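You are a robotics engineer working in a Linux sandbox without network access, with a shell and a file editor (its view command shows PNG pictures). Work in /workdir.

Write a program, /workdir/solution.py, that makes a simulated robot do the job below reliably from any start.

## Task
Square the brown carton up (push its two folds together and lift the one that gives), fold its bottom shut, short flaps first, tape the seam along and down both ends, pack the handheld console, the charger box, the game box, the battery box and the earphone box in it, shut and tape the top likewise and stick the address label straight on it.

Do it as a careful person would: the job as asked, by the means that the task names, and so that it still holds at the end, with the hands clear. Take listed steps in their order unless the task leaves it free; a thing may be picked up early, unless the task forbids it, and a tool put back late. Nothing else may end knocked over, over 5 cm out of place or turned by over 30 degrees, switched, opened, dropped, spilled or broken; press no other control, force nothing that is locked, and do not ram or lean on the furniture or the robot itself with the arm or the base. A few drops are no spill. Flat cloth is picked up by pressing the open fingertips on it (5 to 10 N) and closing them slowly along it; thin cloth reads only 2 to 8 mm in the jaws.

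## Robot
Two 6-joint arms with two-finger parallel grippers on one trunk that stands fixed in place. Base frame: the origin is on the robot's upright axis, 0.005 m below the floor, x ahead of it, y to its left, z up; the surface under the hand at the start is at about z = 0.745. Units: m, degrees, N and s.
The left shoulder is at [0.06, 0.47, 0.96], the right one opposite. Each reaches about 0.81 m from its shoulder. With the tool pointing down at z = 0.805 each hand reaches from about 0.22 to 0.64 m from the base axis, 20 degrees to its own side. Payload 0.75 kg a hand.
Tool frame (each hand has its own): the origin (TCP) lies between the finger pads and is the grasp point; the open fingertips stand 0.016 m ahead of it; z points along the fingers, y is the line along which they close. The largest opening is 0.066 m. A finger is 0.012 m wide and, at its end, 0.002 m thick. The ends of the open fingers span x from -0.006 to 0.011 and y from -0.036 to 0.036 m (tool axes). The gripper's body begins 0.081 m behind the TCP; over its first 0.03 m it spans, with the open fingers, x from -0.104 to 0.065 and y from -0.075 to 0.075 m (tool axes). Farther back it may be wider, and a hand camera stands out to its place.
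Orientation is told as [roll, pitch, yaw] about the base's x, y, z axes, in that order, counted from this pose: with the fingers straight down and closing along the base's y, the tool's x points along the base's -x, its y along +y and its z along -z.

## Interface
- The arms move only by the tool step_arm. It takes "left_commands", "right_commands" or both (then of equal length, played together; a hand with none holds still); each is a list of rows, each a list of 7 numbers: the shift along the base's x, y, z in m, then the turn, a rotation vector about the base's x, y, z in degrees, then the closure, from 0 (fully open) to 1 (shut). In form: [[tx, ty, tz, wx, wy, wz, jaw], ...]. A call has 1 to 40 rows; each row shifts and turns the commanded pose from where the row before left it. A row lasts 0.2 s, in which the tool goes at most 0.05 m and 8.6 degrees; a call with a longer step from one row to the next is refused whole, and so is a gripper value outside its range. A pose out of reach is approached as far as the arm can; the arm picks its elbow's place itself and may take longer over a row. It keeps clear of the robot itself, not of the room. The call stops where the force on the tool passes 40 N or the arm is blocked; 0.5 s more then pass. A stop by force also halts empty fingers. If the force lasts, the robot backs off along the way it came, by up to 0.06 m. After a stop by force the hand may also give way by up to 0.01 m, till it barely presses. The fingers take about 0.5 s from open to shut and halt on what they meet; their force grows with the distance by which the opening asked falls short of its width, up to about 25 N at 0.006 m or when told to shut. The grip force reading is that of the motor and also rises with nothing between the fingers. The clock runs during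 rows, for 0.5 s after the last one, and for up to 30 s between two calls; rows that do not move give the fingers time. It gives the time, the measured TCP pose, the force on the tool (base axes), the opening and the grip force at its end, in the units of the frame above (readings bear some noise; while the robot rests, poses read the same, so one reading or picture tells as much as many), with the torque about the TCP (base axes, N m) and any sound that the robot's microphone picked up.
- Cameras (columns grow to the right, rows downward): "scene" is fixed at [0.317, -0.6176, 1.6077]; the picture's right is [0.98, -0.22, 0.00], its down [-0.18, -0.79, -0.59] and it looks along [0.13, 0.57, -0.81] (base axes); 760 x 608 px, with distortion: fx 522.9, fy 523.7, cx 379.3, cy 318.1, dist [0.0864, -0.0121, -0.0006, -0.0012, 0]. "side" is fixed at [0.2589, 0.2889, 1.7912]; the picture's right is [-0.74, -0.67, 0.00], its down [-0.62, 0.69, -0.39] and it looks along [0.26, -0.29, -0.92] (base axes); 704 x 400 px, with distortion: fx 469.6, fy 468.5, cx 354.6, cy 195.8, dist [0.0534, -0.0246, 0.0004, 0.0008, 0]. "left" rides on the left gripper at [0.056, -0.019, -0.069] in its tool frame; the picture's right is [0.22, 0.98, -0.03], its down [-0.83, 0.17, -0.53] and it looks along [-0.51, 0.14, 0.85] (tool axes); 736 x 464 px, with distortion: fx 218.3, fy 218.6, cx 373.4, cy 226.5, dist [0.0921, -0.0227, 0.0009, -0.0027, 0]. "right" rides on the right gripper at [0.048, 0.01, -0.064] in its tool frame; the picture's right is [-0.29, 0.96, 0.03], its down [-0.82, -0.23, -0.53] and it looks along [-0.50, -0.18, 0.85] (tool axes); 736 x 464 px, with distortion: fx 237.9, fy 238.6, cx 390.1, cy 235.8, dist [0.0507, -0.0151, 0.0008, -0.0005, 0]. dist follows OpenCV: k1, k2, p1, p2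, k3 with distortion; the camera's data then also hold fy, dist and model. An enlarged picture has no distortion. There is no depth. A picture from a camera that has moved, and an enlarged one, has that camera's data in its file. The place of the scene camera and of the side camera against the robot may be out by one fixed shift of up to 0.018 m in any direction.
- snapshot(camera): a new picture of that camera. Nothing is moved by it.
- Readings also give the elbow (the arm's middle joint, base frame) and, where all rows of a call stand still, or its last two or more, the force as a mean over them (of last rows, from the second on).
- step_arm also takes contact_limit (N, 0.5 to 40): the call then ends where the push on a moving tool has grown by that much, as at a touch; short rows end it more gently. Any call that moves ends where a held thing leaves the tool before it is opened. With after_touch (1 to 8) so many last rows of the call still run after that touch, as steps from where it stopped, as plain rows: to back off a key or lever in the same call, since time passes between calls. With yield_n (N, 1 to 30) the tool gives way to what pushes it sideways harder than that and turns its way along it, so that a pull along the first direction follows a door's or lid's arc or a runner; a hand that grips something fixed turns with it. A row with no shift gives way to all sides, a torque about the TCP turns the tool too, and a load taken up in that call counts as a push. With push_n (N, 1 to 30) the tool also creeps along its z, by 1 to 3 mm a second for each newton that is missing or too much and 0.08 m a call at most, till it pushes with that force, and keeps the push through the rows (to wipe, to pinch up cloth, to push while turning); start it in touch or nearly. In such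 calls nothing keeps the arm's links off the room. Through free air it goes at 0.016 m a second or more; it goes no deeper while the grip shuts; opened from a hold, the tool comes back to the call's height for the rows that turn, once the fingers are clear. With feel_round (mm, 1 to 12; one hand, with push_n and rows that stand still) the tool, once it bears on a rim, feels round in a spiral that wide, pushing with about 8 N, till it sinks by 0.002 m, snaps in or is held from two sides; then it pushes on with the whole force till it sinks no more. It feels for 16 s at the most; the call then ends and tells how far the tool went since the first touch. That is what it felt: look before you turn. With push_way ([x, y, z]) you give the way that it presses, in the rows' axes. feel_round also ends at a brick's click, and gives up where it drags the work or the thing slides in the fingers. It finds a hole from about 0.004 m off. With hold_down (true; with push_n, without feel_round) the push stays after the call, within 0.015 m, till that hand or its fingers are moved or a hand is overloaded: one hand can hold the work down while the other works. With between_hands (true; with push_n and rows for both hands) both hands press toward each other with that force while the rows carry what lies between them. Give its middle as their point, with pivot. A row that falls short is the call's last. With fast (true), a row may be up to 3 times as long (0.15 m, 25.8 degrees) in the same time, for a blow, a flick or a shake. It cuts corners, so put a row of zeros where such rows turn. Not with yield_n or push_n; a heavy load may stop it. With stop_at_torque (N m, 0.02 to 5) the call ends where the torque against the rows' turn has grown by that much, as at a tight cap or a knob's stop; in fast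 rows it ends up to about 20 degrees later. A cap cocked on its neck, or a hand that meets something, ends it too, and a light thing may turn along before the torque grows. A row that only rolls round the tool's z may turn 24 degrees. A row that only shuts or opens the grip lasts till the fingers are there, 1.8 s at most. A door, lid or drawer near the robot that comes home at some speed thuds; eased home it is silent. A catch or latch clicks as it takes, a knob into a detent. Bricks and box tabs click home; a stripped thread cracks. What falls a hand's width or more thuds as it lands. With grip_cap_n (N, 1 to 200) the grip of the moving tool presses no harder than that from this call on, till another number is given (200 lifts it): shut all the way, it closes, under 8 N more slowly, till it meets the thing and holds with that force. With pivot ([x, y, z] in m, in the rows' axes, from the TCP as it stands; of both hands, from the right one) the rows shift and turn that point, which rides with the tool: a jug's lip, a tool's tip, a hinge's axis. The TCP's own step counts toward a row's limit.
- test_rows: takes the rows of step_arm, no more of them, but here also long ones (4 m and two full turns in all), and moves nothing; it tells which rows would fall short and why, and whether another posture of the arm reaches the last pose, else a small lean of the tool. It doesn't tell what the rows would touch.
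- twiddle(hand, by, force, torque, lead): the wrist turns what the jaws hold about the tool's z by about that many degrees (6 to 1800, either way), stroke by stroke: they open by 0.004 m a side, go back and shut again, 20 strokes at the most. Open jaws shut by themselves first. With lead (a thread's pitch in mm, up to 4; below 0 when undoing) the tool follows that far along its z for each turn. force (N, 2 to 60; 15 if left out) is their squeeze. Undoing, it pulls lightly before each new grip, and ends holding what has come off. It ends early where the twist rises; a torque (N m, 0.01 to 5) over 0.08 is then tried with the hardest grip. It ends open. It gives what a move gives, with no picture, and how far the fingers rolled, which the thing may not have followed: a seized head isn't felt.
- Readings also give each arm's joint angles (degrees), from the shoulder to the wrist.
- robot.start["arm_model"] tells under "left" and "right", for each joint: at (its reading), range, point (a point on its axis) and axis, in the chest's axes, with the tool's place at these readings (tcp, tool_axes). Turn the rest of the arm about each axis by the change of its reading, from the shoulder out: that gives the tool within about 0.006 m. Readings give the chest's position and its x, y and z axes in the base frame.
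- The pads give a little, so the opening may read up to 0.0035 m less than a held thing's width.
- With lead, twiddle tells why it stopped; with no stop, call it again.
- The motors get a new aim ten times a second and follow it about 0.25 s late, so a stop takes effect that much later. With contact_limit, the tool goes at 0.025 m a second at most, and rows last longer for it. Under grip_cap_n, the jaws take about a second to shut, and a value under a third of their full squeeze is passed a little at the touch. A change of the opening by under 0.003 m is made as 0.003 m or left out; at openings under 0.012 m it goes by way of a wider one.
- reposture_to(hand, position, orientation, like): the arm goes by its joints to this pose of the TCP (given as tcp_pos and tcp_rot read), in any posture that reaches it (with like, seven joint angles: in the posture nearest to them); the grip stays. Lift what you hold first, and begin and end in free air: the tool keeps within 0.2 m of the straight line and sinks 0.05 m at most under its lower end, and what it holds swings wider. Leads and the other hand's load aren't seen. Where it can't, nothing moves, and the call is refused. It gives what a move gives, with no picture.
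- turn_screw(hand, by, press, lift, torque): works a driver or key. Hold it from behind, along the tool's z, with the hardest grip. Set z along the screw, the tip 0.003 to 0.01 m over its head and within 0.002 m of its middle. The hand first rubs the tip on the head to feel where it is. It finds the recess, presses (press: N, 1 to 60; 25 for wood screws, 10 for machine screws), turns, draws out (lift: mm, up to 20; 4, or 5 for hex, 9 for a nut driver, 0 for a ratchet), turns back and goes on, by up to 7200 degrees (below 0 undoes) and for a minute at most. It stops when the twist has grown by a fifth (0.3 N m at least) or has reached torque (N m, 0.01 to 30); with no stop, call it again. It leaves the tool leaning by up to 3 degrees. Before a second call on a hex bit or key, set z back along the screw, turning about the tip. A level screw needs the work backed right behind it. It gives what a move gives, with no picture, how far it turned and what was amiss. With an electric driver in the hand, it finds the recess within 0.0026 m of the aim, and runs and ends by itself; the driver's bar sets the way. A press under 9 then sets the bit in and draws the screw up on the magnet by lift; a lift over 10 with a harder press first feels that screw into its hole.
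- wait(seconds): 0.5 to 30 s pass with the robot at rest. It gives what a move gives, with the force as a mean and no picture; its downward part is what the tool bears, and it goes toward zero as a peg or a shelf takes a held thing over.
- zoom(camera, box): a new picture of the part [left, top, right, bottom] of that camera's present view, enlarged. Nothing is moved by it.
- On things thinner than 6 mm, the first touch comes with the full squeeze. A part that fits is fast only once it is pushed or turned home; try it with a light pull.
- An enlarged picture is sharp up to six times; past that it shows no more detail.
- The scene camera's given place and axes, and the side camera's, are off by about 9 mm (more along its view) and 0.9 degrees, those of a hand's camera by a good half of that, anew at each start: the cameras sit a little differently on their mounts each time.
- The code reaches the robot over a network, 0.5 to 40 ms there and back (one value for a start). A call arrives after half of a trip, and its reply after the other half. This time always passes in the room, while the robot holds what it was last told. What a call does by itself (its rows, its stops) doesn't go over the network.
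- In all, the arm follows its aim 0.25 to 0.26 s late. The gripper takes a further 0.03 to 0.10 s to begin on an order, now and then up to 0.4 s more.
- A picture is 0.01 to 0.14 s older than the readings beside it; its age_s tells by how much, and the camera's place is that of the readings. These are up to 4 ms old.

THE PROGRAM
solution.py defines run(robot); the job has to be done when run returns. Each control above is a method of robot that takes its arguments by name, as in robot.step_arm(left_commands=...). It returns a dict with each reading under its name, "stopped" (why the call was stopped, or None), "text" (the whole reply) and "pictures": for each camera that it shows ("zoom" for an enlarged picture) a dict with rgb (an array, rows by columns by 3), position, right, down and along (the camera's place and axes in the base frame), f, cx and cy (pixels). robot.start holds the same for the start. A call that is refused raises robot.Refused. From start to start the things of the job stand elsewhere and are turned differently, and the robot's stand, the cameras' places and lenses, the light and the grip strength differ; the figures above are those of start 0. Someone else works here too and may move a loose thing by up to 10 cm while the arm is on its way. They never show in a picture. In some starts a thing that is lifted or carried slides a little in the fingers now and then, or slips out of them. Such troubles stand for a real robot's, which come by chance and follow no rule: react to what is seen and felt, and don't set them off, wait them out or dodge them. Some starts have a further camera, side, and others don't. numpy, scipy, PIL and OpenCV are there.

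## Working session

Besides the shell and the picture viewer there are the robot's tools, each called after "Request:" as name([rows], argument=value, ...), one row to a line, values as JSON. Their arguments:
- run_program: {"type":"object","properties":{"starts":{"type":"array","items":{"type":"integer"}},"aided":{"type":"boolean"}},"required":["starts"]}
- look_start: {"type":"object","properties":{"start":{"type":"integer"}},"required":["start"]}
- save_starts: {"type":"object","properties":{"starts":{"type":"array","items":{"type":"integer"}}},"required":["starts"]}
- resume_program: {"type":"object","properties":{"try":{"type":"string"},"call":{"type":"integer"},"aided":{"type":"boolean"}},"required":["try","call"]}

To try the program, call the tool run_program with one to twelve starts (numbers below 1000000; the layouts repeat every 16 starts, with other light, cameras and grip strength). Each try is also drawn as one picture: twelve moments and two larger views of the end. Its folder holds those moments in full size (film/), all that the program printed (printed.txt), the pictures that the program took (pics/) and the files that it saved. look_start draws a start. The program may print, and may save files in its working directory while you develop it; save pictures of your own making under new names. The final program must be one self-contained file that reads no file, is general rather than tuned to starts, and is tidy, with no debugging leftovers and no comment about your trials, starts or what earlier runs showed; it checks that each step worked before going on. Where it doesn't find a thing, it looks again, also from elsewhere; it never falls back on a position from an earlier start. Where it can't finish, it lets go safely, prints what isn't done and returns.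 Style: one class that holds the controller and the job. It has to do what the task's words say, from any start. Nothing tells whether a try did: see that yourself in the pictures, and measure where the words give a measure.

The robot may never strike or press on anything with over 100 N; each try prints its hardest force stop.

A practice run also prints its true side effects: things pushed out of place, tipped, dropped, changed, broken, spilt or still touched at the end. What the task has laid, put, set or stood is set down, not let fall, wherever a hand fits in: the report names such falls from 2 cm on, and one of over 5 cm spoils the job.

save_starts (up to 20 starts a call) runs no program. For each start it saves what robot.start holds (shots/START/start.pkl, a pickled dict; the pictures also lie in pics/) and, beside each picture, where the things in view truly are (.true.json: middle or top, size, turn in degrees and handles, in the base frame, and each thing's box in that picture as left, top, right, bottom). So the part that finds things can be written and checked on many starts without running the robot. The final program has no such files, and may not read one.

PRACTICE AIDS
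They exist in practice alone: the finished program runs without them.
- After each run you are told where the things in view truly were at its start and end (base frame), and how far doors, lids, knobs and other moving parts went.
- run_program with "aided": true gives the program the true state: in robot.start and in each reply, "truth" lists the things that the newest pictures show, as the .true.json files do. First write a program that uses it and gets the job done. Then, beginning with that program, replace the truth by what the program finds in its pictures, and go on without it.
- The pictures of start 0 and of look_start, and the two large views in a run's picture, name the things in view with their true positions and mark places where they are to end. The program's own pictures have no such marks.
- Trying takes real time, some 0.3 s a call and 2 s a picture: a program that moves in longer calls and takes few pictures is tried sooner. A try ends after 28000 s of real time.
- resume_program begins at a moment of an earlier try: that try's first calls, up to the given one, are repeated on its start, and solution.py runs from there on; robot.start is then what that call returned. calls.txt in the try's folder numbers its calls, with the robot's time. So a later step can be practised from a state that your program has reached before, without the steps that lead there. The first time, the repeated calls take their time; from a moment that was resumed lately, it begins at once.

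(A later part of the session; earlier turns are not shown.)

Request:
run_program(starts=[560000,560001,560003,560005,560006,560007,560009,560013,400000,400001,400003,400009])

```text
start 560000: the program ran to its end; ended at 1021 s after 577 calls; force stops 0; side effects: none; picture: runs/153_start560000/film.png
truly, at the start (base frame, m): brown carton middle [0.402, 0.072, 0.747], turned -82.0 degrees; handheld console middle [0.537, 0.358, 0.763], turned -112.0 degrees; brown carton inside top [0.358, 0.066, 0.824], turned -82.0 degrees; charger box middle [0.614, 0.282, 0.771], turned 17.0 degrees; game box middle [0.645, 0.416, 0.763], turned -106.0 degrees; battery box middle [0.71, 0.264, 0.764], turned -159.0 degrees; earphone box middle [0.721, 0.377, 0.767], turned 164.0 degrees; address label middle [0.314, -0.424, 0.828], turned -101.0 degrees; brown carton back bottom flap middle [0.334, -0.088, 0.756], turned to 0.0 degrees (shut 90.0, open 0.0); brown carton back wall middle [0.422, -0.076, 0.756], turned to 178.0 degrees (shut 90.0, open 0.0); brown carton right bottom flap middle [0.343, -0.122, 0.75], turned to -0.0 degrees (shut 90.0, open 0.0); brown carton front bottom flap middle [0.314, 0.06, 0.747], turned to 0.0 degrees (shut 90.0, open 0.0); brown carton right wall middle [0.427, -0.111, 0.75], turned to 2.0 degrees (shut 90.0, open 0.0); brown carton left bottom flap middle [0.313, 0.096, 0.754], turned to 0.0 degrees (shut 90.0, open 0.0); brown carton left wall middle [0.397, 0.107, 0.754], turned to 2.0 degrees (shut 90.0, open 0.0); brown carton back top flap middle [0.51, -0.064, 0.756], turned to 0.0 degrees (shut 90.0, open 0.0)
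truly, at the end (base frame, m): brown carton middle [0.514, 0.04, 0.798], turned -67.0 degrees; handheld console middle [0.417, 0.073, 0.762], turned -155.0 degrees; brown carton inside top [0.443, 0.01, 0.753], turned -67.0 degrees; charger box middle [0.414, -0.007, 0.766], turned 23.0 degrees; game box middle [0.496, -0.044, 0.762], turned 21.0 degrees; battery box middle [0.477, 0.026, 0.759], turned -157.0 degrees; earphone box middle [0.477, 0.028, 0.783], turned -158.0 degrees; address label middle [0.421, -0.002, 0.85], turned -156.0 degrees; brown carton left top flap middle [0.414, 0.078, 0.844], turned to 90.0 degrees (shut 90.0, open 0.0); brown carton left wall middle [0.399, 0.113, 0.798], turned to 89.6 degrees (shut 90.0, open 0.0); brown carton back top flap middle [0.408, -0.006, 0.848], turned to 90.3 degrees (shut 90.0, open 0.0); brown carton front top flap middle [0.478, 0.025, 0.848], turned to 90.2 degrees (shut 90.0, open 0.0); brown carton left bottom flap middle [0.414, 0.078, 0.751], turned to 89.7 degrees (shut 90.0, open 0.0); brown carton back wall middle [0.373, -0.021, 0.798], turned to 90.4 degrees (shut 90.0, open 0.0); brown carton right top flap middle [0.472, -0.058, 0.844], turned to 90.0 degrees (shut 90.0, open 0.0); label feeder middle [0.339, -0.428, 0.791], turned -102.0 degrees
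truly, parts that move: brown carton back bottom flap turns from 90 (shut) to 0 (open) degrees: 0 at the start, -2.1 to 90.3 on the way, 90 at the end; brown carton back wall turns from 90 (shut) to 0 (open) degrees: 178 at the start, 45 to 178 on the way, 90.4 at the end; brown carton right bottom flap turns from 90 (shut) to 0 (open) degrees: -0 at the start, -0 to 140.4 on the way, 89.7 at the end; brown carton front bottom flap turns from 90 (shut) to 0 (open) degrees: 0 at the start, 0 to 90.3 on the way, 90 at the end; brown carton right wall turns from 90 (shut) to 0 (open) degrees: 2 at the start, 2 to 135 on the way, 89.6 at the end; brown carton left bottom flap turns from 90 (shut) to 0 (open) degrees: 0 at the start, 0 to 141 on the way, 89.7 at the end; brown carton left wall turns from 90 (shut) to 0 (open) degrees: 2 at the start, 2 to 91 on the way, 89.6 at the end; brown carton back top flap turns from 90 (shut) to 0 (open) degrees: 0 at the start, -107.4 to 90.3 on the way, 90.3 at the end
The carton is packed, taped and labelled.

start 560001: the program ran to its end; ended at 978 s after 552 calls; force stops 0; side effects: none; picture: runs/153_start560001/film.png
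truly, at the start (base frame, m): handheld console middle [0.456, 0.378, 0.753], turned 21.0 degrees; brown carton inside top [0.456, 0.078, 0.813], turned -115.0 degrees; charger box middle [0.499, 0.296, 0.76], turned 163.0 degrees; game box middle [0.57, 0.385, 0.752], turned 83.0 degrees; battery box middle [0.623, 0.263, 0.753], turned 15.0 degrees; earphone box middle [0.651, 0.373, 0.756], turned 165.0 degrees; address label middle [0.408, -0.4, 0.818], turned -96.0 degrees; brown carton back bottom flap middle [0.352, -0.039, 0.746], turned to 0.0 degrees (shut 90.0, open 0.0); brown carton right bottom flap middle [0.34, -0.072, 0.739], turned to -0.0 degrees (shut 90.0, open 0.0); brown carton back wall middle [0.432, -0.076, 0.746], turned to 178.0 degrees (shut 90.0, open 0.0); brown carton right wall middle [0.417, -0.108, 0.739], turned to 2.0 degrees (shut 90.0, open 0.0); brown carton back top flap middle [0.513, -0.114, 0.746], turned to 0.0 degrees (shut 90.0, open 0.0); brown carton front bottom flap middle [0.415, 0.097, 0.737], turned to 0.0 degrees (shut 90.0, open 0.0); brown carton right top flap middle [0.494, -0.144, 0.739], turned to -0.0 degrees (shut 90.0, open 0.0); brown carton left bottom flap middle [0.434, 0.127, 0.743], turned to 0.0 degrees (shut 90.0, open 0.0); brown carton left wall middle [0.511, 0.091, 0.743], turned to 2.0 degrees (shut 90.0, open 0.0)
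truly, at the end (base frame, m): brown carton middle [0.517, 0.039, 0.787], turned -67.0 degrees; handheld console middle [0.417, 0.076, 0.752], turned 21.0 degrees; brown carton inside top [0.446, 0.01, 0.743], turned -67.0 degrees; charger box middle [0.417, -0.007, 0.756], turned -158.0 degrees; game box middle [0.501, -0.044, 0.751], turned 21.0 degrees; battery box middle [0.482, 0.025, 0.749], turned 22.0 degrees; earphone box middle [0.482, 0.024, 0.772], turned -158.0 degrees; address label middle [0.421, 0.0, 0.84], turned -157.0 degrees; brown carton left top flap middle [0.418, 0.077, 0.834], turned to 90.0 degrees (shut 90.0, open 0.0); brown carton left wall middle [0.403, 0.112, 0.787], turned to 89.4 degrees (shut 90.0, open 0.0); brown carton back top flap middle [0.411, -0.006, 0.838], turned to 90.3 degrees (shut 90.0, open 0.0); brown carton front top flap middle [0.482, 0.024, 0.838], turned to 90.2 degrees (shut 90.0, open 0.0); brown carton back wall middle [0.375, -0.021, 0.787], turned to 90.6 degrees (shut 90.0, open 0.0); brown carton left bottom flap middle [0.418, 0.077, 0.74], turned to 89.7 degrees (shut 90.0, open 0.0); brown carton right top flap middle [0.474, -0.059, 0.834], turned to 90.0 degrees (shut 90.0, open 0.0); brown carton back bottom flap middle [0.411, -0.006, 0.737], turned to 90.0 degrees (shut 90.0, open 0.0)
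truly, parts that move: brown carton back bottom flap turns from 90 (shut) to 0 (open) degrees: 0 at the start, -2.6 to 90.3 on the way, 90 at the end; brown carton right bottom flap turns from 90 (shut) to 0 (open) degrees: -0 at the start, -0 to 140.3 on the way, 89.7 at the end; brown carton back wall turns from 90 (shut) to 0 (open) degrees: 178 at the start, 45 to 178 on the way, 90.6 at the end; brown carton right wall turns from 90 (shut) to 0 (open) degrees: 2 at the start, 2 to 135 on the way, 89.4 at the end; brown carton back top flap turns from 90 (shut) to 0 (open) degrees: 0 at the start, -105.6 to 90.3 on the way, 90.3 at the end; brown carton front bottom flap turns from 90 (shut) to 0 (open) degrees: 0 at the start, -1.1 to 90.3 on the way, 90 at the end; brown carton right top flap turns from 90 (shut) to 0 (open) degrees: -0 at the start, -0 to 140.6 on the way, 90 at the end; brown carton left bottom flap turns from 90 (shut) to 0 (open) degrees: 0 at the start, 0 to 141.2 on the way, 89.7 at the end
The carton is packed, taped and labelled.

start 560003: the program ran to its end; ended at 1022 s after 591 calls; force stops 0; side effects: none; picture: runs/153_start560003/film.png
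truly, at the start (base frame, m): brown carton middle [0.487, 0.044, 0.751], turned -101.0 degrees; handheld console middle [0.553, 0.242, 0.767], turned 154.0 degrees; brown carton inside top [0.444, 0.053, 0.827], turned -101.0 degrees; charger box middle [0.659, 0.319, 0.773], turned -67.0 degrees; game box middle [0.548, 0.349, 0.766], turned -35.0 degrees; battery box middle [0.68, 0.433, 0.767], turned 139.0 degrees; earphone box middle [0.575, 0.471, 0.769], turned -85.0 degrees; address label middle [0.291, -0.361, 0.832], turned -104.0 degrees; brown carton back bottom flap middle [0.371, -0.086, 0.76], turned to 0.0 degrees (shut 90.0, open 0.0); brown carton right bottom flap middle [0.368, -0.121, 0.753], turned to -0.0 degrees (shut 90.0, open 0.0); brown carton front bottom flap middle [0.4, 0.061, 0.751], turned to 0.0 degrees (shut 90.0, open 0.0); brown carton back wall middle [0.458, -0.103, 0.76], turned to 178.0 degrees (shut 90.0, open 0.0); brown carton left bottom flap middle [0.411, 0.095, 0.757], turned to 0.0 degrees (shut 90.0, open 0.0); red tape gun middle [0.376, -0.261, 0.786], turned -14.0 degrees; brown carton left wall middle [0.494, 0.078, 0.757], turned to 2.0 degrees (shut 90.0, open 0.0); brown carton back top flap middle [0.545, -0.12, 0.76], turned to 0.0 degrees (shut 90.0, open 0.0)
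truly, at the end (base frame, m): brown carton middle [0.507, 0.037, 0.801], turned -68.0 degrees; handheld console middle [0.411, 0.069, 0.766], turned -161.0 degrees; brown carton inside top [0.436, 0.008, 0.757], turned -68.0 degrees; charger box middle [0.408, -0.012, 0.769], turned 22.0 degrees; game box middle [0.494, -0.045, 0.765], turned 20.0 degrees; battery box middle [0.476, 0.022, 0.762], turned -158.0 degrees; earphone box middle [0.473, 0.02, 0.784], turned -67.0 degrees; address label middle [0.409, -0.002, 0.854], turned -158.0 degrees; brown carton left top flap middle [0.409, 0.076, 0.848], turned to 89.9 degrees (shut 90.0, open 0.0); brown carton left wall middle [0.394, 0.111, 0.801], turned to 89.5 degrees (shut 90.0, open 0.0); brown carton back top flap middle [0.401, -0.007, 0.852], turned to 90.3 degrees (shut 90.0, open 0.0); brown carton front top flap middle [0.472, 0.023, 0.852], turned to 90.2 degrees (shut 90.0, open 0.0); brown carton back wall middle [0.365, -0.022, 0.801], turned to 90.5 degrees (shut 90.0, open 0.0); brown carton left bottom flap middle [0.409, 0.076, 0.754], turned to 89.7 degrees (shut 90.0, open 0.0); label feeder middle [0.315, -0.368, 0.794], turned -104.0 degrees; brown carton right top flap middle [0.464, -0.061, 0.848], turned to 89.9 degrees (shut 90.0, open 0.0)
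truly, parts that move: brown carton back bottom flap turns from 90 (shut) to 0 (open) degrees: 0 at the start, -2.4 to 90.3 on the way, 90 at the end; brown carton right bottom flap turns from 90 (shut) to 0 (open) degrees: -0 at the start, -0 to 140.6 on the way, 89.7 at the end; brown carton front bottom flap turns from 90 (shut) to 0 (open) degrees: 0 at the start, -0.4 to 90.3 on the way, 90 at the end; brown carton back wall turns from 90 (shut) to 0 (open) degrees: 178 at the start, 45 to 178 on the way, 90.5 at the end; brown carton left bottom flap turns from 90 (shut) to 0 (open) degrees: 0 at the start, 0 to 141.4 on the way, 89.7 at the end; brown carton left wall turns from 90 (shut) to 0 (open) degrees: 2 at the start, 2 to 89.6 on the way, 89.5 at the end; brown carton back top flap turns from 90 (shut) to 0 (open) degrees: 0 at the start, -103.7 to 90.3 on the way, 90.3 at the end; brown carton right top flap turns from 90 (shut) to 0 (open) degrees: -0 at the start, -0 to 141.2 on the way, 89.9 at the end
The carton is packed, taped and labelled.

start 560005: the program ran to its end; ended at 980 s after 552 calls; force stops 0; side effects: none; picture: runs/153_start560005/film.png
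truly, at the start (base frame, m): brown carton middle [0.47, 0.054, 0.746], turned -92.0 degrees; handheld console middle [0.485, 0.475, 0.762], turned 163.0 degrees; brown carton inside top [0.425, 0.055, 0.823], turned -92.0 degrees; charger box middle [0.451, 0.376, 0.769], turned 103.0 degrees; game box middle [0.564, 0.378, 0.761], turned 110.0 degrees; battery box middle [0.482, 0.258, 0.762], turned -174.0 degrees; earphone box middle [0.587, 0.277, 0.765], turned -155.0 degrees; address label middle [0.418, -0.393, 0.828], turned -88.0 degrees; brown carton back bottom flap middle [0.377, -0.093, 0.755], turned to 0.0 degrees (shut 90.0, open 0.0); brown carton right bottom flap middle [0.379, -0.128, 0.749], turned to -0.0 degrees (shut 90.0, open 0.0); brown carton front bottom flap middle [0.381, 0.057, 0.746], turned to 0.0 degrees (shut 90.0, open 0.0); brown carton back wall middle [0.465, -0.096, 0.755], turned to 178.0 degrees (shut 90.0, open 0.0); brown carton left bottom flap middle [0.386, 0.092, 0.753], turned to 0.0 degrees (shut 90.0, open 0.0); brown carton right wall middle [0.464, -0.131, 0.749], turned to 2.0 degrees (shut 90.0, open 0.0); brown carton left wall middle [0.471, 0.089, 0.753], turned to 2.0 degrees (shut 90.0, open 0.0); brown carton back top flap middle [0.554, -0.099, 0.755], turned to 0.0 degrees (shut 90.0, open 0.0)
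truly, at the end (base frame, m): brown carton middle [0.514, 0.042, 0.797], turned -68.0 degrees; handheld console middle [0.418, 0.077, 0.762], turned -158.0 degrees; brown carton inside top [0.442, 0.013, 0.752], turned -68.0 degrees; charger box middle [0.417, -0.006, 0.764], turned -158.0 degrees; game box middle [0.499, -0.039, 0.76], turned -159.0 degrees; battery box middle [0.477, 0.027, 0.758], turned 22.0 degrees; earphone box middle [0.481, 0.027, 0.78], turned -158.0 degrees; address label middle [0.416, 0.0, 0.849], turned -157.0 degrees; brown carton left top flap middle [0.415, 0.081, 0.844], turned to 90.0 degrees (shut 90.0, open 0.0); brown carton left wall middle [0.4, 0.116, 0.797], turned to 89.4 degrees (shut 90.0, open 0.0); brown carton back top flap middle [0.407, -0.003, 0.847], turned to 90.3 degrees (shut 90.0, open 0.0); brown carton front top flap middle [0.478, 0.027, 0.847], turned to 90.2 degrees (shut 90.0, open 0.0); brown carton back wall middle [0.372, -0.017, 0.797], turned to 90.6 degrees (shut 90.0, open 0.0); brown carton left bottom flap middle [0.415, 0.081, 0.75], turned to 89.7 degrees (shut 90.0, open 0.0); brown carton right top flap middle [0.47, -0.056, 0.844], turned to 90.0 degrees (shut 90.0, open 0.0); brown carton back bottom flap middle [0.407, -0.003, 0.746], turned to 90.0 degrees (shut 90.0, open 0.0)
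truly, parts that move: brown carton back bottom flap turns from 90 (shut) to 0 (open) degrees: 0 at the start, -2.7 to 90.3 on the way, 90 at the end; brown carton right bottom flap turns from 90 (shut) to 0 (open) degrees: -0 at the start, -0 to 140.6 on the way, 89.7 at the end; brown carton front bottom flap turns from 90 (shut) to 0 (open) degrees: 0 at the start, -1.5 to 90.3 on the way, 90 at the end; brown carton back wall turns from 90 (shut) to 0 (open) degrees: 178 at the start, 45 to 178 on the way, 90.6 at the end; brown carton left bottom flap turns from 90 (shut) to 0 (open) degrees: 0 at the start, 0 to 142.1 on the way, 89.7 at the end; brown carton right wall turns from 90 (shut) to 0 (open) degrees: 2 at the start, 2 to 135 on the way, 89.4 at the end; brown carton left wall turns from 90 (shut) to 0 (open) degrees: 2 at the start, 2 to 89.6 on the way, 89.4 at the end; brown carton back top flap turns from 90 (shut) to 0 (open) degrees: 0 at the start, -105 to 90.3 on the way, 90.3 at the end
The carton is packed, taped and labelled.

start 560006: the program ran to its end; ended at 963 s after 522 calls; force stops 0; side effects: none; picture: runs/153_start560006/film.png
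truly, at the start (base frame, m): brown carton middle [0.469, 0.156, 0.74], turned -95.0 degrees; handheld console middle [0.311, 0.454, 0.756], turned 94.0 degrees; brown carton inside top [0.425, 0.16, 0.817], turned -95.0 degrees; charger box middle [0.391, 0.411, 0.763], turned -95.0 degrees; game box middle [0.377, 0.539, 0.755], turned -41.0 degrees; battery box middle [0.486, 0.427, 0.756], turned 58.0 degrees; earphone box middle [0.504, 0.542, 0.759], turned -32.0 degrees; address label middle [0.461, -0.351, 0.821], turned -83.0 degrees; brown carton back bottom flap middle [0.368, 0.015, 0.749], turned to 0.0 degrees (shut 90.0, open 0.0); brown carton back wall middle [0.456, 0.007, 0.749], turned to 178.0 degrees (shut 90.0, open 0.0); brown carton front bottom flap middle [0.381, 0.164, 0.74], turned to 0.0 degrees (shut 90.0, open 0.0); brown carton left bottom flap middle [0.388, 0.199, 0.746], turned to 0.0 degrees (shut 90.0, open 0.0); brown carton back top flap middle [0.545, -0.001, 0.749], turned to 0.0 degrees (shut 90.0, open 0.0); brown carton left wall middle [0.472, 0.191, 0.746], turned to 2.0 degrees (shut 90.0, open 0.0); brown carton front top flap middle [0.558, 0.149, 0.74], turned to 0.0 degrees (shut 90.0, open 0.0); brown carton left top flap middle [0.557, 0.184, 0.746], turned to 0.0 degrees (shut 90.0, open 0.0)
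truly, at the end (base frame, m): brown carton middle [0.509, 0.039, 0.791], turned -67.0 degrees; handheld console middle [0.4, 0.067, 0.755], turned -159.0 degrees; brown carton inside top [0.439, 0.009, 0.746], turned -67.0 degrees; charger box middle [0.412, -0.01, 0.759], turned -157.0 degrees; game box middle [0.495, -0.048, 0.755], turned 20.0 degrees; battery box middle [0.477, 0.022, 0.752], turned 22.0 degrees; earphone box middle [0.474, 0.02, 0.775], turned 22.0 degrees; address label middle [0.411, -0.004, 0.843], turned -157.0 degrees; brown carton left top flap middle [0.411, 0.075, 0.837], turned to 89.9 degrees (shut 90.0, open 0.0); brown carton left wall middle [0.395, 0.11, 0.791], turned to 88.9 degrees (shut 90.0, open 0.0); brown carton front top flap middle [0.474, 0.024, 0.841], turned to 90.2 degrees (shut 90.0, open 0.0); brown carton back top flap middle [0.404, -0.009, 0.841], turned to 90.2 degrees (shut 90.0, open 0.0); brown carton left bottom flap middle [0.411, 0.075, 0.744], turned to 89.7 degrees (shut 90.0, open 0.0); brown carton back wall middle [0.369, -0.024, 0.791], turned to 91.1 degrees (shut 90.0, open 0.0); brown carton right top flap middle [0.467, -0.061, 0.837], turned to 89.9 degrees (shut 90.0, open 0.0); brown carton front bottom flap middle [0.474, 0.024, 0.74], turned to 90.0 degrees (shut 90.0, open 0.0)
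truly, parts that move: brown carton back bottom flap turns from 90 (shut) to 0 (open) degrees: 0 at the start, -2.6 to 90.3 on the way, 90 at the end; brown carton back wall turns from 90 (shut) to 0 (open) degrees: 178 at the start, 45 to 178 on the way, 91.1 at the end; brown carton front bottom flap turns from 90 (shut) to 0 (open) degrees: 0 at the start, -1.5 to 90.3 on the way, 90 at the end; brown carton left bottom flap turns from 90 (shut) to 0 (open) degrees: 0 at the start, 0 to 141.2 on the way, 89.7 at the end; brown carton back top flap turns from 90 (shut) to 0 (open) degrees: 0 at the start, -100.7 to 90.3 on the way, 90.2 at the end; brown carton left wall turns from 90 (shut) to 0 (open) degrees: 2 at the start, 2 to 89.7 on the way, 88.9 at the end; brown carton front top flap turns from 90 (shut) to 0 (open) degrees: 0 at the start, -107.2 to 90.3 on the way, 90.2 at the end; brown carton left top flap turns from 90 (shut) to 0 (open) degrees: 0 at the start, 0 to 140.9 on the way, 89.9 at the end
The carton is packed, taped and labelled.

start 560007: the program ran to its end; ended at 1011 s after 575 calls; force stops 0; side effects: none; picture: runs/153_start560007/film.png
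truly, at the start (base frame, m): handheld console middle [0.452, 0.36, 0.757], turned -81.0 degrees; brown carton inside top [0.466, 0.079, 0.818], turned -101.0 degrees; charger box middle [0.537, 0.267, 0.765], turned -8.0 degrees; game box middle [0.545, 0.402, 0.757], turned -137.0 degrees; battery box middle [0.629, 0.257, 0.758], turned 106.0 degrees; earphone box middle [0.669, 0.34, 0.761], turned 43.0 degrees; address label middle [0.345, -0.392, 0.823], turned -92.0 degrees; brown carton back bottom flap middle [0.393, -0.059, 0.751], turned to 0.0 degrees (shut 90.0, open 0.0); brown carton right bottom flap middle [0.39, -0.094, 0.744], turned to -0.0 degrees (shut 90.0, open 0.0); brown carton back wall middle [0.48, -0.077, 0.751], turned to 178.0 degrees (shut 90.0, open 0.0); brown carton front bottom flap middle [0.423, 0.088, 0.742], turned to 0.0 degrees (shut 90.0, open 0.0); brown carton right wall middle [0.473, -0.111, 0.744], turned to 2.0 degrees (shut 90.0, open 0.0); brown carton left bottom flap middle [0.433, 0.121, 0.748], turned to 0.0 degrees (shut 90.0, open 0.0); brown carton left wall middle [0.517, 0.105, 0.748], turned to 2.0 degrees (shut 90.0, open 0.0); brown carton back top flap middle [0.567, -0.094, 0.751], turned to 0.0 degrees (shut 90.0, open 0.0); brown carton right top flap middle [0.557, -0.128, 0.744], turned to -0.0 degrees (shut 90.0, open 0.0)
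truly, at the end (base frame, m): brown carton middle [0.508, 0.044, 0.792], turned -66.0 degrees; handheld console middle [0.408, 0.074, 0.756], turned 23.0 degrees; brown carton inside top [0.438, 0.013, 0.748], turned -66.0 degrees; charger box middle [0.409, -0.009, 0.761], turned 23.0 degrees; game box middle [0.497, -0.042, 0.756], turned -157.0 degrees; battery box middle [0.472, 0.027, 0.754], turned 23.0 degrees; earphone box middle [0.474, 0.027, 0.778], turned 114.0 degrees; address label middle [0.413, 0.002, 0.845], turned -156.0 degrees; brown carton left top flap middle [0.409, 0.08, 0.839], turned to 90.0 degrees (shut 90.0, open 0.0); brown carton left wall middle [0.393, 0.115, 0.792], turned to 89.4 degrees (shut 90.0, open 0.0); brown carton back top flap middle [0.403, -0.004, 0.843], turned to 90.3 degrees (shut 90.0, open 0.0); brown carton front top flap middle [0.473, 0.028, 0.843], turned to 90.2 degrees (shut 90.0, open 0.0); brown carton left bottom flap middle [0.409, 0.08, 0.745], turned to 89.7 degrees (shut 90.0, open 0.0); brown carton back wall middle [0.368, -0.019, 0.792], turned to 90.6 degrees (shut 90.0, open 0.0); brown carton right top flap middle [0.467, -0.055, 0.839], turned to 90.0 degrees (shut 90.0, open 0.0); label feeder middle [0.371, -0.393, 0.785], turned -92.0 degrees
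truly, parts that move: brown carton back bottom flap turns from 90 (shut) to 0 (open) degrees: 0 at the start, -2.9 to 90.3 on the way, 90 at the end; brown carton right bottom flap turns from 90 (shut) to 0 (open) degrees: -0 at the start, -0 to 140.8 on the way, 89.7 at the end; brown carton back wall turns from 90 (shut) to 0 (open) degrees: 178 at the start, 45 to 178 on the way, 90.6 at the end; brown carton front bottom flap turns from 90 (shut) to 0 (open) degrees: 0 at the start, -1.5 to 90.3 on the way, 90 at the end; brown carton right wall turns from 90 (shut) to 0 (open) degrees: 2 at the start, 2 to 135 on the way, 89.4 at the end; brown carton left bottom flap turns from 90 (shut) to 0 (open) degrees: 0 at the start, 0 to 141.2 on the way, 89.7 at the end; brown carton left wall turns from 90 (shut) to 0 (open) degrees: 2 at the start, 2 to 89.6 on the way, 89.4 at the end; brown carton back top flap turns from 90 (shut) to 0 (open) degrees: 0 at the start, -103.7 to 90.3 on the way, 90.3 at the end
The carton is packed, taped and labelled.

start 560009: the program ran to its end; ended at 946 s after 545 calls; force stops 0; side effects: none; picture: runs/153_start560009/film.png
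truly, at the start (base frame, m): brown carton middle [0.445, 0.083, 0.742], turned -89.0 degrees; handheld console middle [0.365, 0.463, 0.758], turned -125.0 degrees; brown carton inside top [0.4, 0.082, 0.819], turned -89.0 degrees; charger box middle [0.446, 0.345, 0.766], turned 147.0 degrees; game box middle [0.476, 0.452, 0.758], turned -5.0 degrees; battery box middle [0.55, 0.344, 0.759], turned -125.0 degrees; earphone box middle [0.582, 0.459, 0.762], turned -120.0 degrees; address label middle [0.39, -0.376, 0.823], turned -91.0 degrees; brown carton back bottom flap middle [0.359, -0.069, 0.751], turned to 0.0 degrees (shut 90.0, open 0.0); brown carton back wall middle [0.448, -0.067, 0.751], turned to 178.0 degrees (shut 90.0, open 0.0); brown carton front bottom flap middle [0.356, 0.081, 0.742], turned to 0.0 degrees (shut 90.0, open 0.0); brown carton left bottom flap middle [0.359, 0.116, 0.748], turned to 0.0 degrees (shut 90.0, open 0.0); brown carton left wall middle [0.444, 0.118, 0.748], turned to 2.0 degrees (shut 90.0, open 0.0); brown carton back top flap middle [0.536, -0.065, 0.751], turned to 0.0 degrees (shut 90.0, open 0.0); brown carton front top flap middle [0.533, 0.085, 0.742], turned to 0.0 degrees (shut 90.0, open 0.0); red tape gun middle [0.45, -0.258, 0.777], turned -1.0 degrees
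truly, at the end (base frame, m): brown carton middle [0.519, 0.04, 0.792], turned -68.0 degrees; handheld console middle [0.42, 0.073, 0.757], turned -159.0 degrees; brown carton inside top [0.448, 0.01, 0.748], turned -68.0 degrees; charger box middle [0.42, -0.01, 0.762], turned -157.0 degrees; game box middle [0.505, -0.044, 0.757], turned 21.0 degrees; battery box middle [0.484, 0.025, 0.754], turned -158.0 degrees; earphone box middle [0.485, 0.024, 0.779], turned -67.0 degrees; address label middle [0.424, -0.003, 0.845], turned -157.0 degrees; brown carton left top flap middle [0.42, 0.078, 0.839], turned to 90.0 degrees (shut 90.0, open 0.0); brown carton left wall middle [0.405, 0.113, 0.792], turned to 89.1 degrees (shut 90.0, open 0.0); brown carton back top flap middle [0.413, -0.006, 0.843], turned to 90.3 degrees (shut 90.0, open 0.0); brown carton front top flap middle [0.483, 0.025, 0.843], turned to 90.3 degrees (shut 90.0, open 0.0); brown carton back wall middle [0.377, -0.021, 0.792], turned to 90.9 degrees (shut 90.0, open 0.0); brown carton left bottom flap middle [0.42, 0.078, 0.746], turned to 89.7 degrees (shut 90.0, open 0.0); brown carton right top flap middle [0.476, -0.059, 0.839], turned to 90.0 degrees (shut 90.0, open 0.0); brown carton back bottom flap middle [0.413, -0.006, 0.742], turned to 90.0 degrees (shut 90.0, open 0.0)
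truly, parts that move: brown carton back bottom flap turns from 90 (shut) to 0 (open) degrees: 0 at the start, -2.8 to 90.3 on the way, 90 at the end; brown carton back wall turns from 90 (shut) to 0 (open) degrees: 178 at the start, 45 to 178 on the way, 90.9 at the end; brown carton front bottom flap turns from 90 (shut) to 0 (open) degrees: 0 at the start, 0 to 90.3 on the way, 90 at the end; brown carton left bottom flap turns from 90 (shut) to 0 (open) degrees: 0 at the start, 0 to 141.7 on the way, 89.7 at the end; brown carton left wall turns from 90 (shut) to 0 (open) degrees: 2 at the start, 2 to 89.8 on the way, 89.1 at the end; brown carton back top flap turns from 90 (shut) to 0 (open) degrees: 0 at the start, -105.6 to 90.3 on the way, 90.3 at the end; brown carton front top flap turns from 90 (shut) to 0 (open) degrees: 0 at the start, -108.5 to 90.3 on the way, 90.3 at the end; brown carton left top flap turns from 90 (shut) to 0 (open) degrees: 0 at the start, 0 to 141.4 on the way, 90 at the end
The carton is packed, taped and labelled.

start 560013: the program ran to its end; ended at 1026 s after 582 calls; force stops 0; side effects: none; picture: runs/153_start560013/film.png
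truly, at the start (base frame, m): brown carton middle [0.473, 0.128, 0.744], turned -93.0 degrees; handheld console middle [0.734, 0.376, 0.761], turned 48.0 degrees; brown carton inside top [0.428, 0.131, 0.821], turned -93.0 degrees; charger box middle [0.692, 0.458, 0.768], turned -12.0 degrees; game box middle [0.622, 0.372, 0.76], turned -76.0 degrees; battery box middle [0.576, 0.541, 0.761], turned -99.0 degrees; earphone box middle [0.549, 0.428, 0.764], turned -52.0 degrees; address label middle [0.422, -0.364, 0.826], turned -88.0 degrees; brown carton back bottom flap middle [0.376, -0.017, 0.754], turned to 0.0 degrees (shut 90.0, open 0.0); brown carton right bottom flap middle [0.379, -0.052, 0.747], turned to -0.0 degrees (shut 90.0, open 0.0); brown carton back wall middle [0.465, -0.021, 0.754], turned to 178.0 degrees (shut 90.0, open 0.0); brown carton right wall middle [0.463, -0.057, 0.747], turned to 2.0 degrees (shut 90.0, open 0.0); brown carton front bottom flap middle [0.384, 0.133, 0.744], turned to 0.0 degrees (shut 90.0, open 0.0); brown carton left bottom flap middle [0.39, 0.168, 0.751], turned to 0.0 degrees (shut 90.0, open 0.0); brown carton back top flap middle [0.554, -0.026, 0.754], turned to 0.0 degrees (shut 90.0, open 0.0); brown carton left wall middle [0.474, 0.163, 0.751], turned to 2.0 degrees (shut 90.0, open 0.0)
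truly, at the end (base frame, m): brown carton middle [0.517, 0.04, 0.795], turned -67.0 degrees; handheld console middle [0.419, 0.074, 0.76], turned 22.0 degrees; brown carton inside top [0.446, 0.01, 0.75], turned -67.0 degrees; charger box middle [0.419, -0.01, 0.763], turned 22.0 degrees; game box middle [0.501, -0.043, 0.759], turned 20.0 degrees; battery box middle [0.483, 0.025, 0.756], turned 23.0 degrees; earphone box middle [0.481, 0.025, 0.78], turned -67.0 degrees; address label middle [0.422, -0.004, 0.848], turned -158.0 degrees; brown carton left top flap middle [0.418, 0.077, 0.842], turned to 89.9 degrees (shut 90.0, open 0.0); brown carton left wall middle [0.403, 0.112, 0.795], turned to 89.2 degrees (shut 90.0, open 0.0); brown carton back top flap middle [0.411, -0.006, 0.846], turned to 90.2 degrees (shut 90.0, open 0.0); brown carton front top flap middle [0.482, 0.025, 0.846], turned to 90.2 degrees (shut 90.0, open 0.0); brown carton left bottom flap middle [0.418, 0.077, 0.748], turned to 89.7 degrees (shut 90.0, open 0.0); brown carton back wall middle [0.376, -0.021, 0.795], turned to 90.8 degrees (shut 90.0, open 0.0); brown carton right top flap middle [0.474, -0.059, 0.842], turned to 89.9 degrees (shut 90.0, open 0.0); brown carton back bottom flap middle [0.411, -0.006, 0.744], turned to 90.0 degrees (shut 90.0, open 0.0)
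truly, parts that move: brown carton back bottom flap turns from 90 (shut) to 0 (open) degrees: 0 at the start, -2.7 to 90.3 on the way, 90 at the end; brown carton right bottom flap turns from 90 (shut) to 0 (open) degrees: -0 at the start, -0 to 140.9 on the way, 89.7 at the end; brown carton back wall turns from 90 (shut) to 0 (open) degrees: 178 at the start, 45 to 178 on the way, 90.8 at the end; brown carton right wall turns from 90 (shut) to 0 (open) degrees: 2 at the start, 2 to 135 on the way, 89.2 at the end; brown carton front bottom flap turns from 90 (shut) to 0 (open) degrees: 0 at the start, 0 to 90.3 on the way, 90 at the end; brown carton left bottom flap turns from 90 (shut) to 0 (open) degrees: 0 at the start, 0 to 141.2 on the way, 89.7 at the end; brown carton back top flap turns from 90 (shut) to 0 (open) degrees: 0 at the start, -105.8 to 90.3 on the way, 90.2 at the end; brown carton left wall turns from 90 (shut) to 0 (open) degrees: 2 at the start, 2 to 89.7 on the way, 89.2 at the end
The carton is packed, taped and labelled.

start 400000: the program ran to its end; ended at 1052 s after 599 calls; force stops 0; side effects: none; picture: runs/153_start400000/film.png
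truly, at the start (base frame, m): brown carton middle [0.402, 0.072, 0.747], turned -82.0 degrees; handheld console middle [0.537, 0.358, 0.763], turned -112.0 degrees; brown carton inside top [0.358, 0.066, 0.824], turned -82.0 degrees; charger box middle [0.614, 0.282, 0.771], turned 17.0 degrees; game box middle [0.645, 0.416, 0.763], turned -106.0 degrees; battery box middle [0.71, 0.264, 0.764], turned -159.0 degrees; earphone box middle [0.721, 0.377, 0.767], turned 164.0 degrees; address label middle [0.314, -0.424, 0.828], turned -101.0 degrees; brown carton back bottom flap middle [0.334, -0.088, 0.756], turned to 0.0 degrees (shut 90.0, open 0.0); brown carton back wall middle [0.422, -0.076, 0.756], turned to 178.0 degrees (shut 90.0, open 0.0); brown carton front bottom flap middle [0.314, 0.06, 0.747], turned to 0.0 degrees (shut 90.0, open 0.0); brown carton left bottom flap middle [0.313, 0.096, 0.754], turned to 0.0 degrees (shut 90.0, open 0.0); brown carton left wall middle [0.397, 0.107, 0.754], turned to 2.0 degrees (shut 90.0, open 0.0); brown carton back top flap middle [0.51, -0.064, 0.756], turned to 0.0 degrees (shut 90.0, open 0.0); brown carton front top flap middle [0.49, 0.085, 0.747], turned to 0.0 degrees (shut 90.0, open 0.0); brown carton left top flap middle [0.481, 0.119, 0.754], turned to 0.0 degrees (shut 90.0, open 0.0)
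truly, at the end (base frame, m): brown carton middle [0.515, 0.04, 0.798], turned -67.0 degrees; handheld console middle [0.415, 0.074, 0.762], turned -158.0 degrees; brown carton inside top [0.444, 0.01, 0.753], turned -67.0 degrees; charger box middle [0.413, -0.007, 0.766], turned 24.0 degrees; game box middle [0.499, -0.044, 0.762], turned 19.0 degrees; battery box middle [0.479, 0.023, 0.759], turned -157.0 degrees; earphone box middle [0.48, 0.022, 0.783], turned -158.0 degrees; address label middle [0.419, -0.002, 0.85], turned -157.0 degrees; brown carton left top flap middle [0.417, 0.077, 0.844], turned to 90.0 degrees (shut 90.0, open 0.0); brown carton left wall middle [0.401, 0.112, 0.798], turned to 89.0 degrees (shut 90.0, open 0.0); brown carton back top flap middle [0.41, -0.007, 0.848], turned to 90.3 degrees (shut 90.0, open 0.0); brown carton front top flap middle [0.48, 0.025, 0.848], turned to 90.2 degrees (shut 90.0, open 0.0); brown carton left bottom flap middle [0.417, 0.077, 0.751], turned to 89.7 degrees (shut 90.0, open 0.0); brown carton back wall middle [0.374, -0.022, 0.798], turned to 91.0 degrees (shut 90.0, open 0.0); brown carton right top flap middle [0.473, -0.059, 0.844], turned to 90.0 degrees (shut 90.0, open 0.0); red tape gun middle [0.393, -0.317, 0.782], turned -12.0 degrees
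truly, parts that move: brown carton back bottom flap turns from 90 (shut) to 0 (open) degrees: 0 at the start, -2.9 to 90.3 on the way, 90 at the end; brown carton back wall turns from 90 (shut) to 0 (open) degrees: 178 at the start, 45 to 178 on the way, 91 at the end; brown carton front bottom flap turns from 90 (shut) to 0 (open) degrees: 0 at the start, 0 to 90.3 on the way, 90 at the end; brown carton left bottom flap turns from 90 (shut) to 0 (open) degrees: 0 at the start, 0 to 141.3 on the way, 89.7 at the end; brown carton left wall turns from 90 (shut) to 0 (open) degrees: 2 at the start, 2 to 89.6 on the way, 89 at the end; brown carton back top flap turns from 90 (shut) to 0 (open) degrees: 0 at the start, -103.5 to 90.3 on the way, 90.3 at the end; brown carton front top flap turns from 90 (shut) to 0 (open) degrees: 0 at the start, -105.1 to 90.3 on the way, 90.2 at the end; brown carton left top flap turns from 90 (shut) to 0 (open) degrees: 0 at the start, 0 to 140.7 on the way, 90 at the end
The carton is packed, taped and labelled.

start 400001: the program ran to its end; ended at 1007 s after 579 calls; force stops 0; side effects: none; picture: runs/153_start400001/film.png
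truly, at the start (base frame, m): brown carton middle [0.496, 0.059, 0.737], turned -115.0 degrees; handheld console middle [0.456, 0.378, 0.753], turned 21.0 degrees; brown carton inside top [0.456, 0.078, 0.813], turned -115.0 degrees; charger box middle [0.499, 0.296, 0.76], turned 163.0 degrees; game box middle [0.57, 0.385, 0.752], turned 83.0 degrees; battery box middle [0.623, 0.263, 0.753], turned 15.0 degrees; earphone box middle [0.651, 0.373, 0.756], turned 165.0 degrees; address label middle [0.408, -0.401, 0.818], turned -96.0 degrees; brown carton back bottom flap middle [0.352, -0.039, 0.746], turned to 0.0 degrees (shut 90.0, open 0.0); brown carton right bottom flap middle [0.34, -0.072, 0.739], turned to -0.0 degrees (shut 90.0, open 0.0); black job board middle [0.568, 0.354, 0.739], turned -117.0 degrees; brown carton back wall middle [0.432, -0.076, 0.746], turned to 178.0 degrees (shut 90.0, open 0.0); brown carton right wall middle [0.417, -0.108, 0.739], turned to 2.0 degrees (shut 90.0, open 0.0); brown carton front bottom flap middle [0.416, 0.097, 0.737], turned to 0.0 degrees (shut 90.0, open 0.0); brown carton left bottom flap middle [0.434, 0.127, 0.743], turned to 0.0 degrees (shut 90.0, open 0.0); brown carton back top flap middle [0.513, -0.114, 0.746], turned to 0.0 degrees (shut 90.0, open 0.0)
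truly, at the end (base frame, m): brown carton middle [0.516, 0.039, 0.787], turned -67.0 degrees; handheld console middle [0.42, 0.074, 0.752], turned 20.0 degrees; brown carton inside top [0.445, 0.009, 0.743], turned -67.0 degrees; charger box middle [0.418, -0.008, 0.756], turned -159.0 degrees; game box middle [0.5, -0.043, 0.751], turned 21.0 degrees; battery box middle [0.481, 0.026, 0.749], turned 22.0 degrees; earphone box middle [0.479, 0.027, 0.772], turned -158.0 degrees; address label middle [0.421, -0.001, 0.84], turned -157.0 degrees; brown carton left top flap middle [0.417, 0.077, 0.834], turned to 90.0 degrees (shut 90.0, open 0.0); brown carton left wall middle [0.402, 0.112, 0.787], turned to 89.6 degrees (shut 90.0, open 0.0); brown carton front top flap middle [0.481, 0.024, 0.838], turned to 90.2 degrees (shut 90.0, open 0.0); brown carton back top flap middle [0.41, -0.006, 0.838], turned to 90.3 degrees (shut 90.0, open 0.0); brown carton left bottom flap middle [0.417, 0.077, 0.74], turned to 89.7 degrees (shut 90.0, open 0.0); brown carton back wall middle [0.374, -0.021, 0.787], turned to 90.4 degrees (shut 90.0, open 0.0); brown carton right top flap middle [0.473, -0.059, 0.834], turned to 90.0 degrees (shut 90.0, open 0.0); brown carton front bottom flap middle [0.481, 0.024, 0.737], turned to 90.0 degrees (shut 90.0, open 0.0)
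truly, parts that move: brown carton back bottom flap turns from 90 (shut) to 0 (open) degrees: 0 at the start, -2.9 to 90.3 on the way, 90 at the end; brown carton right bottom flap turns from 90 (shut) to 0 (open) degrees: -0 at the start, -0 to 140.6 on the way, 89.7 at the end; brown carton back wall turns from 90 (shut) to 0 (open) degrees: 178 at the start, 45 to 178 on the way, 90.4 at the end; brown carton right wall turns from 90 (shut) to 0 (open) degrees: 2 at the start, 2 to 135 on the way, 89.6 at the end; brown carton front bottom flap turns from 90 (shut) to 0 (open) degrees: 0 at the start, 0 to 90.3 on the way, 90 at the end; brown carton left bottom flap turns from 90 (shut) to 0 (open) degrees: 0 at the start, 0 to 141 on the way, 89.7 at the end; brown carton back top flap turns from 90 (shut) to 0 (open) degrees: 0 at the start, -108.9 to 90.3 on the way, 90.3 at the end; brown carton right top flap turns from 90 (shut) to 0 (open) degrees: -0 at the start, -0 to 140.9 on the way, 90 at the end
The carton is packed, taped and labelled.

start 400003: the program ran to its end; ended at 1049 s after 591 calls; force stops 0; side effects: none; picture: runs/153_start400003/film.png
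truly, at the start (base frame, m): brown carton middle [0.487, 0.044, 0.751], turned -101.0 degrees; handheld console middle [0.553, 0.242, 0.767], turned 154.0 degrees; brown carton inside top [0.444, 0.053, 0.827], turned -101.0 degrees; charger box middle [0.658, 0.319, 0.773], turned -67.0 degrees; game box middle [0.548, 0.349, 0.766], turned -35.0 degrees; battery box middle [0.68, 0.433, 0.767], turned 139.0 degrees; earphone box middle [0.575, 0.472, 0.769], turned -85.0 degrees; address label middle [0.291, -0.361, 0.832], turned -104.0 degrees; brown carton back bottom flap middle [0.371, -0.086, 0.76], turned to 0.0 degrees (shut 90.0, open 0.0); brown carton right bottom flap middle [0.368, -0.121, 0.753], turned to -0.0 degrees (shut 90.0, open 0.0); brown carton front bottom flap middle [0.4, 0.061, 0.751], turned to 0.0 degrees (shut 90.0, open 0.0); brown carton left bottom flap middle [0.411, 0.095, 0.757], turned to 0.0 degrees (shut 90.0, open 0.0); brown carton back wall middle [0.458, -0.103, 0.76], turned to 178.0 degrees (shut 90.0, open 0.0); black job board middle [0.594, 0.367, 0.753], turned -24.0 degrees; brown carton left wall middle [0.494, 0.079, 0.757], turned to 2.0 degrees (shut 90.0, open 0.0); red tape gun middle [0.376, -0.26, 0.786], turned -14.0 degrees
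truly, at the end (base frame, m): brown carton middle [0.504, 0.039, 0.801], turned -68.0 degrees; handheld console middle [0.405, 0.071, 0.766], turned -157.0 degrees; brown carton inside top [0.433, 0.01, 0.757], turned -68.0 degrees; charger box middle [0.407, -0.011, 0.769], turned 22.0 degrees; game box middle [0.488, -0.043, 0.765], turned 20.0 degrees; battery box middle [0.472, 0.025, 0.762], turned -158.0 degrees; earphone box middle [0.472, 0.024, 0.784], turned -68.0 degrees; address label middle [0.409, 0.001, 0.854], turned -157.0 degrees; brown carton left top flap middle [0.406, 0.077, 0.848], turned to 90.0 degrees (shut 90.0, open 0.0); brown carton left wall middle [0.391, 0.113, 0.801], turned to 89.6 degrees (shut 90.0, open 0.0); brown carton back top flap middle [0.398, -0.006, 0.852], turned to 90.3 degrees (shut 90.0, open 0.0); brown carton front top flap middle [0.469, 0.024, 0.852], turned to 90.2 degrees (shut 90.0, open 0.0); brown carton back wall middle [0.363, -0.02, 0.801], turned to 90.4 degrees (shut 90.0, open 0.0); brown carton left bottom flap middle [0.406, 0.077, 0.754], turned to 89.7 degrees (shut 90.0, open 0.0); brown carton right top flap middle [0.461, -0.059, 0.848], turned to 90.0 degrees (shut 90.0, open 0.0); label feeder middle [0.316, -0.367, 0.794], turned -104.0 degrees
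truly, parts that move: brown carton back bottom flap turns from 90 (shut) to 0 (open) degrees: 0 at the start, -2.5 to 90.3 on the way, 90 at the end; brown carton right bottom flap turns from 90 (shut) to 0 (open) degrees: -0 at the start, -0 to 140.4 on the way, 89.8 at the end; brown carton front bottom flap turns from 90 (shut) to 0 (open) degrees: 0 at the start, -1 to 90.3 on the way, 90 at the end; brown carton left bottom flap turns from 90 (shut) to 0 (open) degrees: 0 at the start, 0 to 141.6 on the way, 89.7 at the end; brown carton back wall turns from 90 (shut) to 0 (open) degrees: 178 at the start, 45 to 178 on the way, 90.4 at the end; brown carton left wall turns from 90 (shut) to 0 (open) degrees: 2 at the start, 2 to 89.7 on the way, 89.6 at the end; brown carton right top flap turns from 90 (shut) to 0 (open) degrees: -0 at the start, -0 to 140.7 on the way, 90 at the end; brown carton back top flap turns from 90 (shut) to 0 (open) degrees: 0 at the start, -105.4 to 90.3 on the way, 90.3 at the end
The carton is packed, taped and labelled.

start 400009: the program ran to its end; ended at 928 s after 522 calls; force stops 0; side effects: none; picture: runs/153_start400009/film.png
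truly, at the start (base frame, m): brown carton middle [0.445, 0.083, 0.742], turned -89.0 degrees; handheld console middle [0.364, 0.463, 0.758], turned -125.0 degrees; brown carton inside top [0.4, 0.082, 0.819], turned -89.0 degrees; charger box middle [0.446, 0.346, 0.766], turned 147.0 degrees; game box middle [0.475, 0.452, 0.758], turned -5.0 degrees; battery box middle [0.55, 0.344, 0.759], turned -125.0 degrees; earphone box middle [0.582, 0.459, 0.762], turned -120.0 degrees; address label middle [0.39, -0.375, 0.823], turned -91.0 degrees; brown carton back bottom flap middle [0.359, -0.069, 0.751], turned to 0.0 degrees (shut 90.0, open 0.0); brown carton back wall middle [0.448, -0.067, 0.751], turned to 178.0 degrees (shut 90.0, open 0.0); brown carton front bottom flap middle [0.356, 0.081, 0.742], turned to 0.0 degrees (shut 90.0, open 0.0); brown carton left bottom flap middle [0.359, 0.117, 0.748], turned to 0.0 degrees (shut 90.0, open 0.0); brown carton left wall middle [0.444, 0.118, 0.748], turned to 2.0 degrees (shut 90.0, open 0.0); brown carton back top flap middle [0.536, -0.065, 0.751], turned to 0.0 degrees (shut 90.0, open 0.0); brown carton front top flap middle [0.533, 0.085, 0.742], turned to 0.0 degrees (shut 90.0, open 0.0); brown carton left top flap middle [0.529, 0.12, 0.748], turned to 0.0 degrees (shut 90.0, open 0.0)
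truly, at the end (base frame, m): brown carton middle [0.518, 0.039, 0.792], turned -68.0 degrees; handheld console middle [0.421, 0.072, 0.757], turned -159.0 degrees; brown carton inside top [0.447, 0.01, 0.748], turned -68.0 degrees; charger box middle [0.42, -0.01, 0.762], turned -157.0 degrees; game box middle [0.504, -0.045, 0.757], turned 21.0 degrees; battery box middle [0.484, 0.024, 0.754], turned -157.0 degrees; earphone box middle [0.485, 0.023, 0.779], turned -68.0 degrees; address label middle [0.423, -0.003, 0.845], turned -158.0 degrees; brown carton left top flap middle [0.42, 0.077, 0.839], turned to 89.9 degrees (shut 90.0, open 0.0); brown carton left wall middle [0.405, 0.112, 0.792], turned to 89.3 degrees (shut 90.0, open 0.0); brown carton back top flap middle [0.412, -0.007, 0.843], turned to 90.2 degrees (shut 90.0, open 0.0); brown carton front top flap middle [0.483, 0.024, 0.843], turned to 90.2 degrees (shut 90.0, open 0.0); brown carton back wall middle [0.377, -0.021, 0.792], turned to 90.7 degrees (shut 90.0, open 0.0); brown carton left bottom flap middle [0.42, 0.077, 0.746], turned to 89.7 degrees (shut 90.0, open 0.0); brown carton right top flap middle [0.475, -0.059, 0.839], turned to 89.9 degrees (shut 90.0, open 0.0); brown carton back bottom flap middle [0.412, -0.007, 0.742], turned to 90.0 degrees (shut 90.0, open 0.0)
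truly, parts that move: brown carton back bottom flap turns from 90 (shut) to 0 (open) degrees: 0 at the start, -2.5 to 90.3 on the way, 90 at the end; brown carton back wall turns from 90 (shut) to 0 (open) degrees: 178 at the start, 45 to 178 on the way, 90.7 at the end; brown carton front bottom flap turns from 90 (shut) to 0 (open) degrees: 0 at the start, 0 to 90.3 on the way, 90 at the end; brown carton left bottom flap turns from 90 (shut) to 0 (open) degrees: 0 at the start, 0 to 141.3 on the way, 89.7 at the end; brown carton left wall turns from 90 (shut) to 0 (open) degrees: 2 at the start, 2 to 90 on the way, 89.3 at the end; brown carton back top flap turns from 90 (shut) to 0 (open) degrees: 0 at the start, -105.6 to 90.2 on the way, 90.2 at the end; brown carton front top flap turns from 90 (shut) to 0 (open) degrees: 0 at the start, -107.3 to 90.3 on the way, 90.2 at the end; brown carton left top flap turns from 90 (shut) to 0 (open) degrees: 0 at the start, 0 to 141.4 on the way, 89.9 at the end
The carton is packed, taped and labelled.
```

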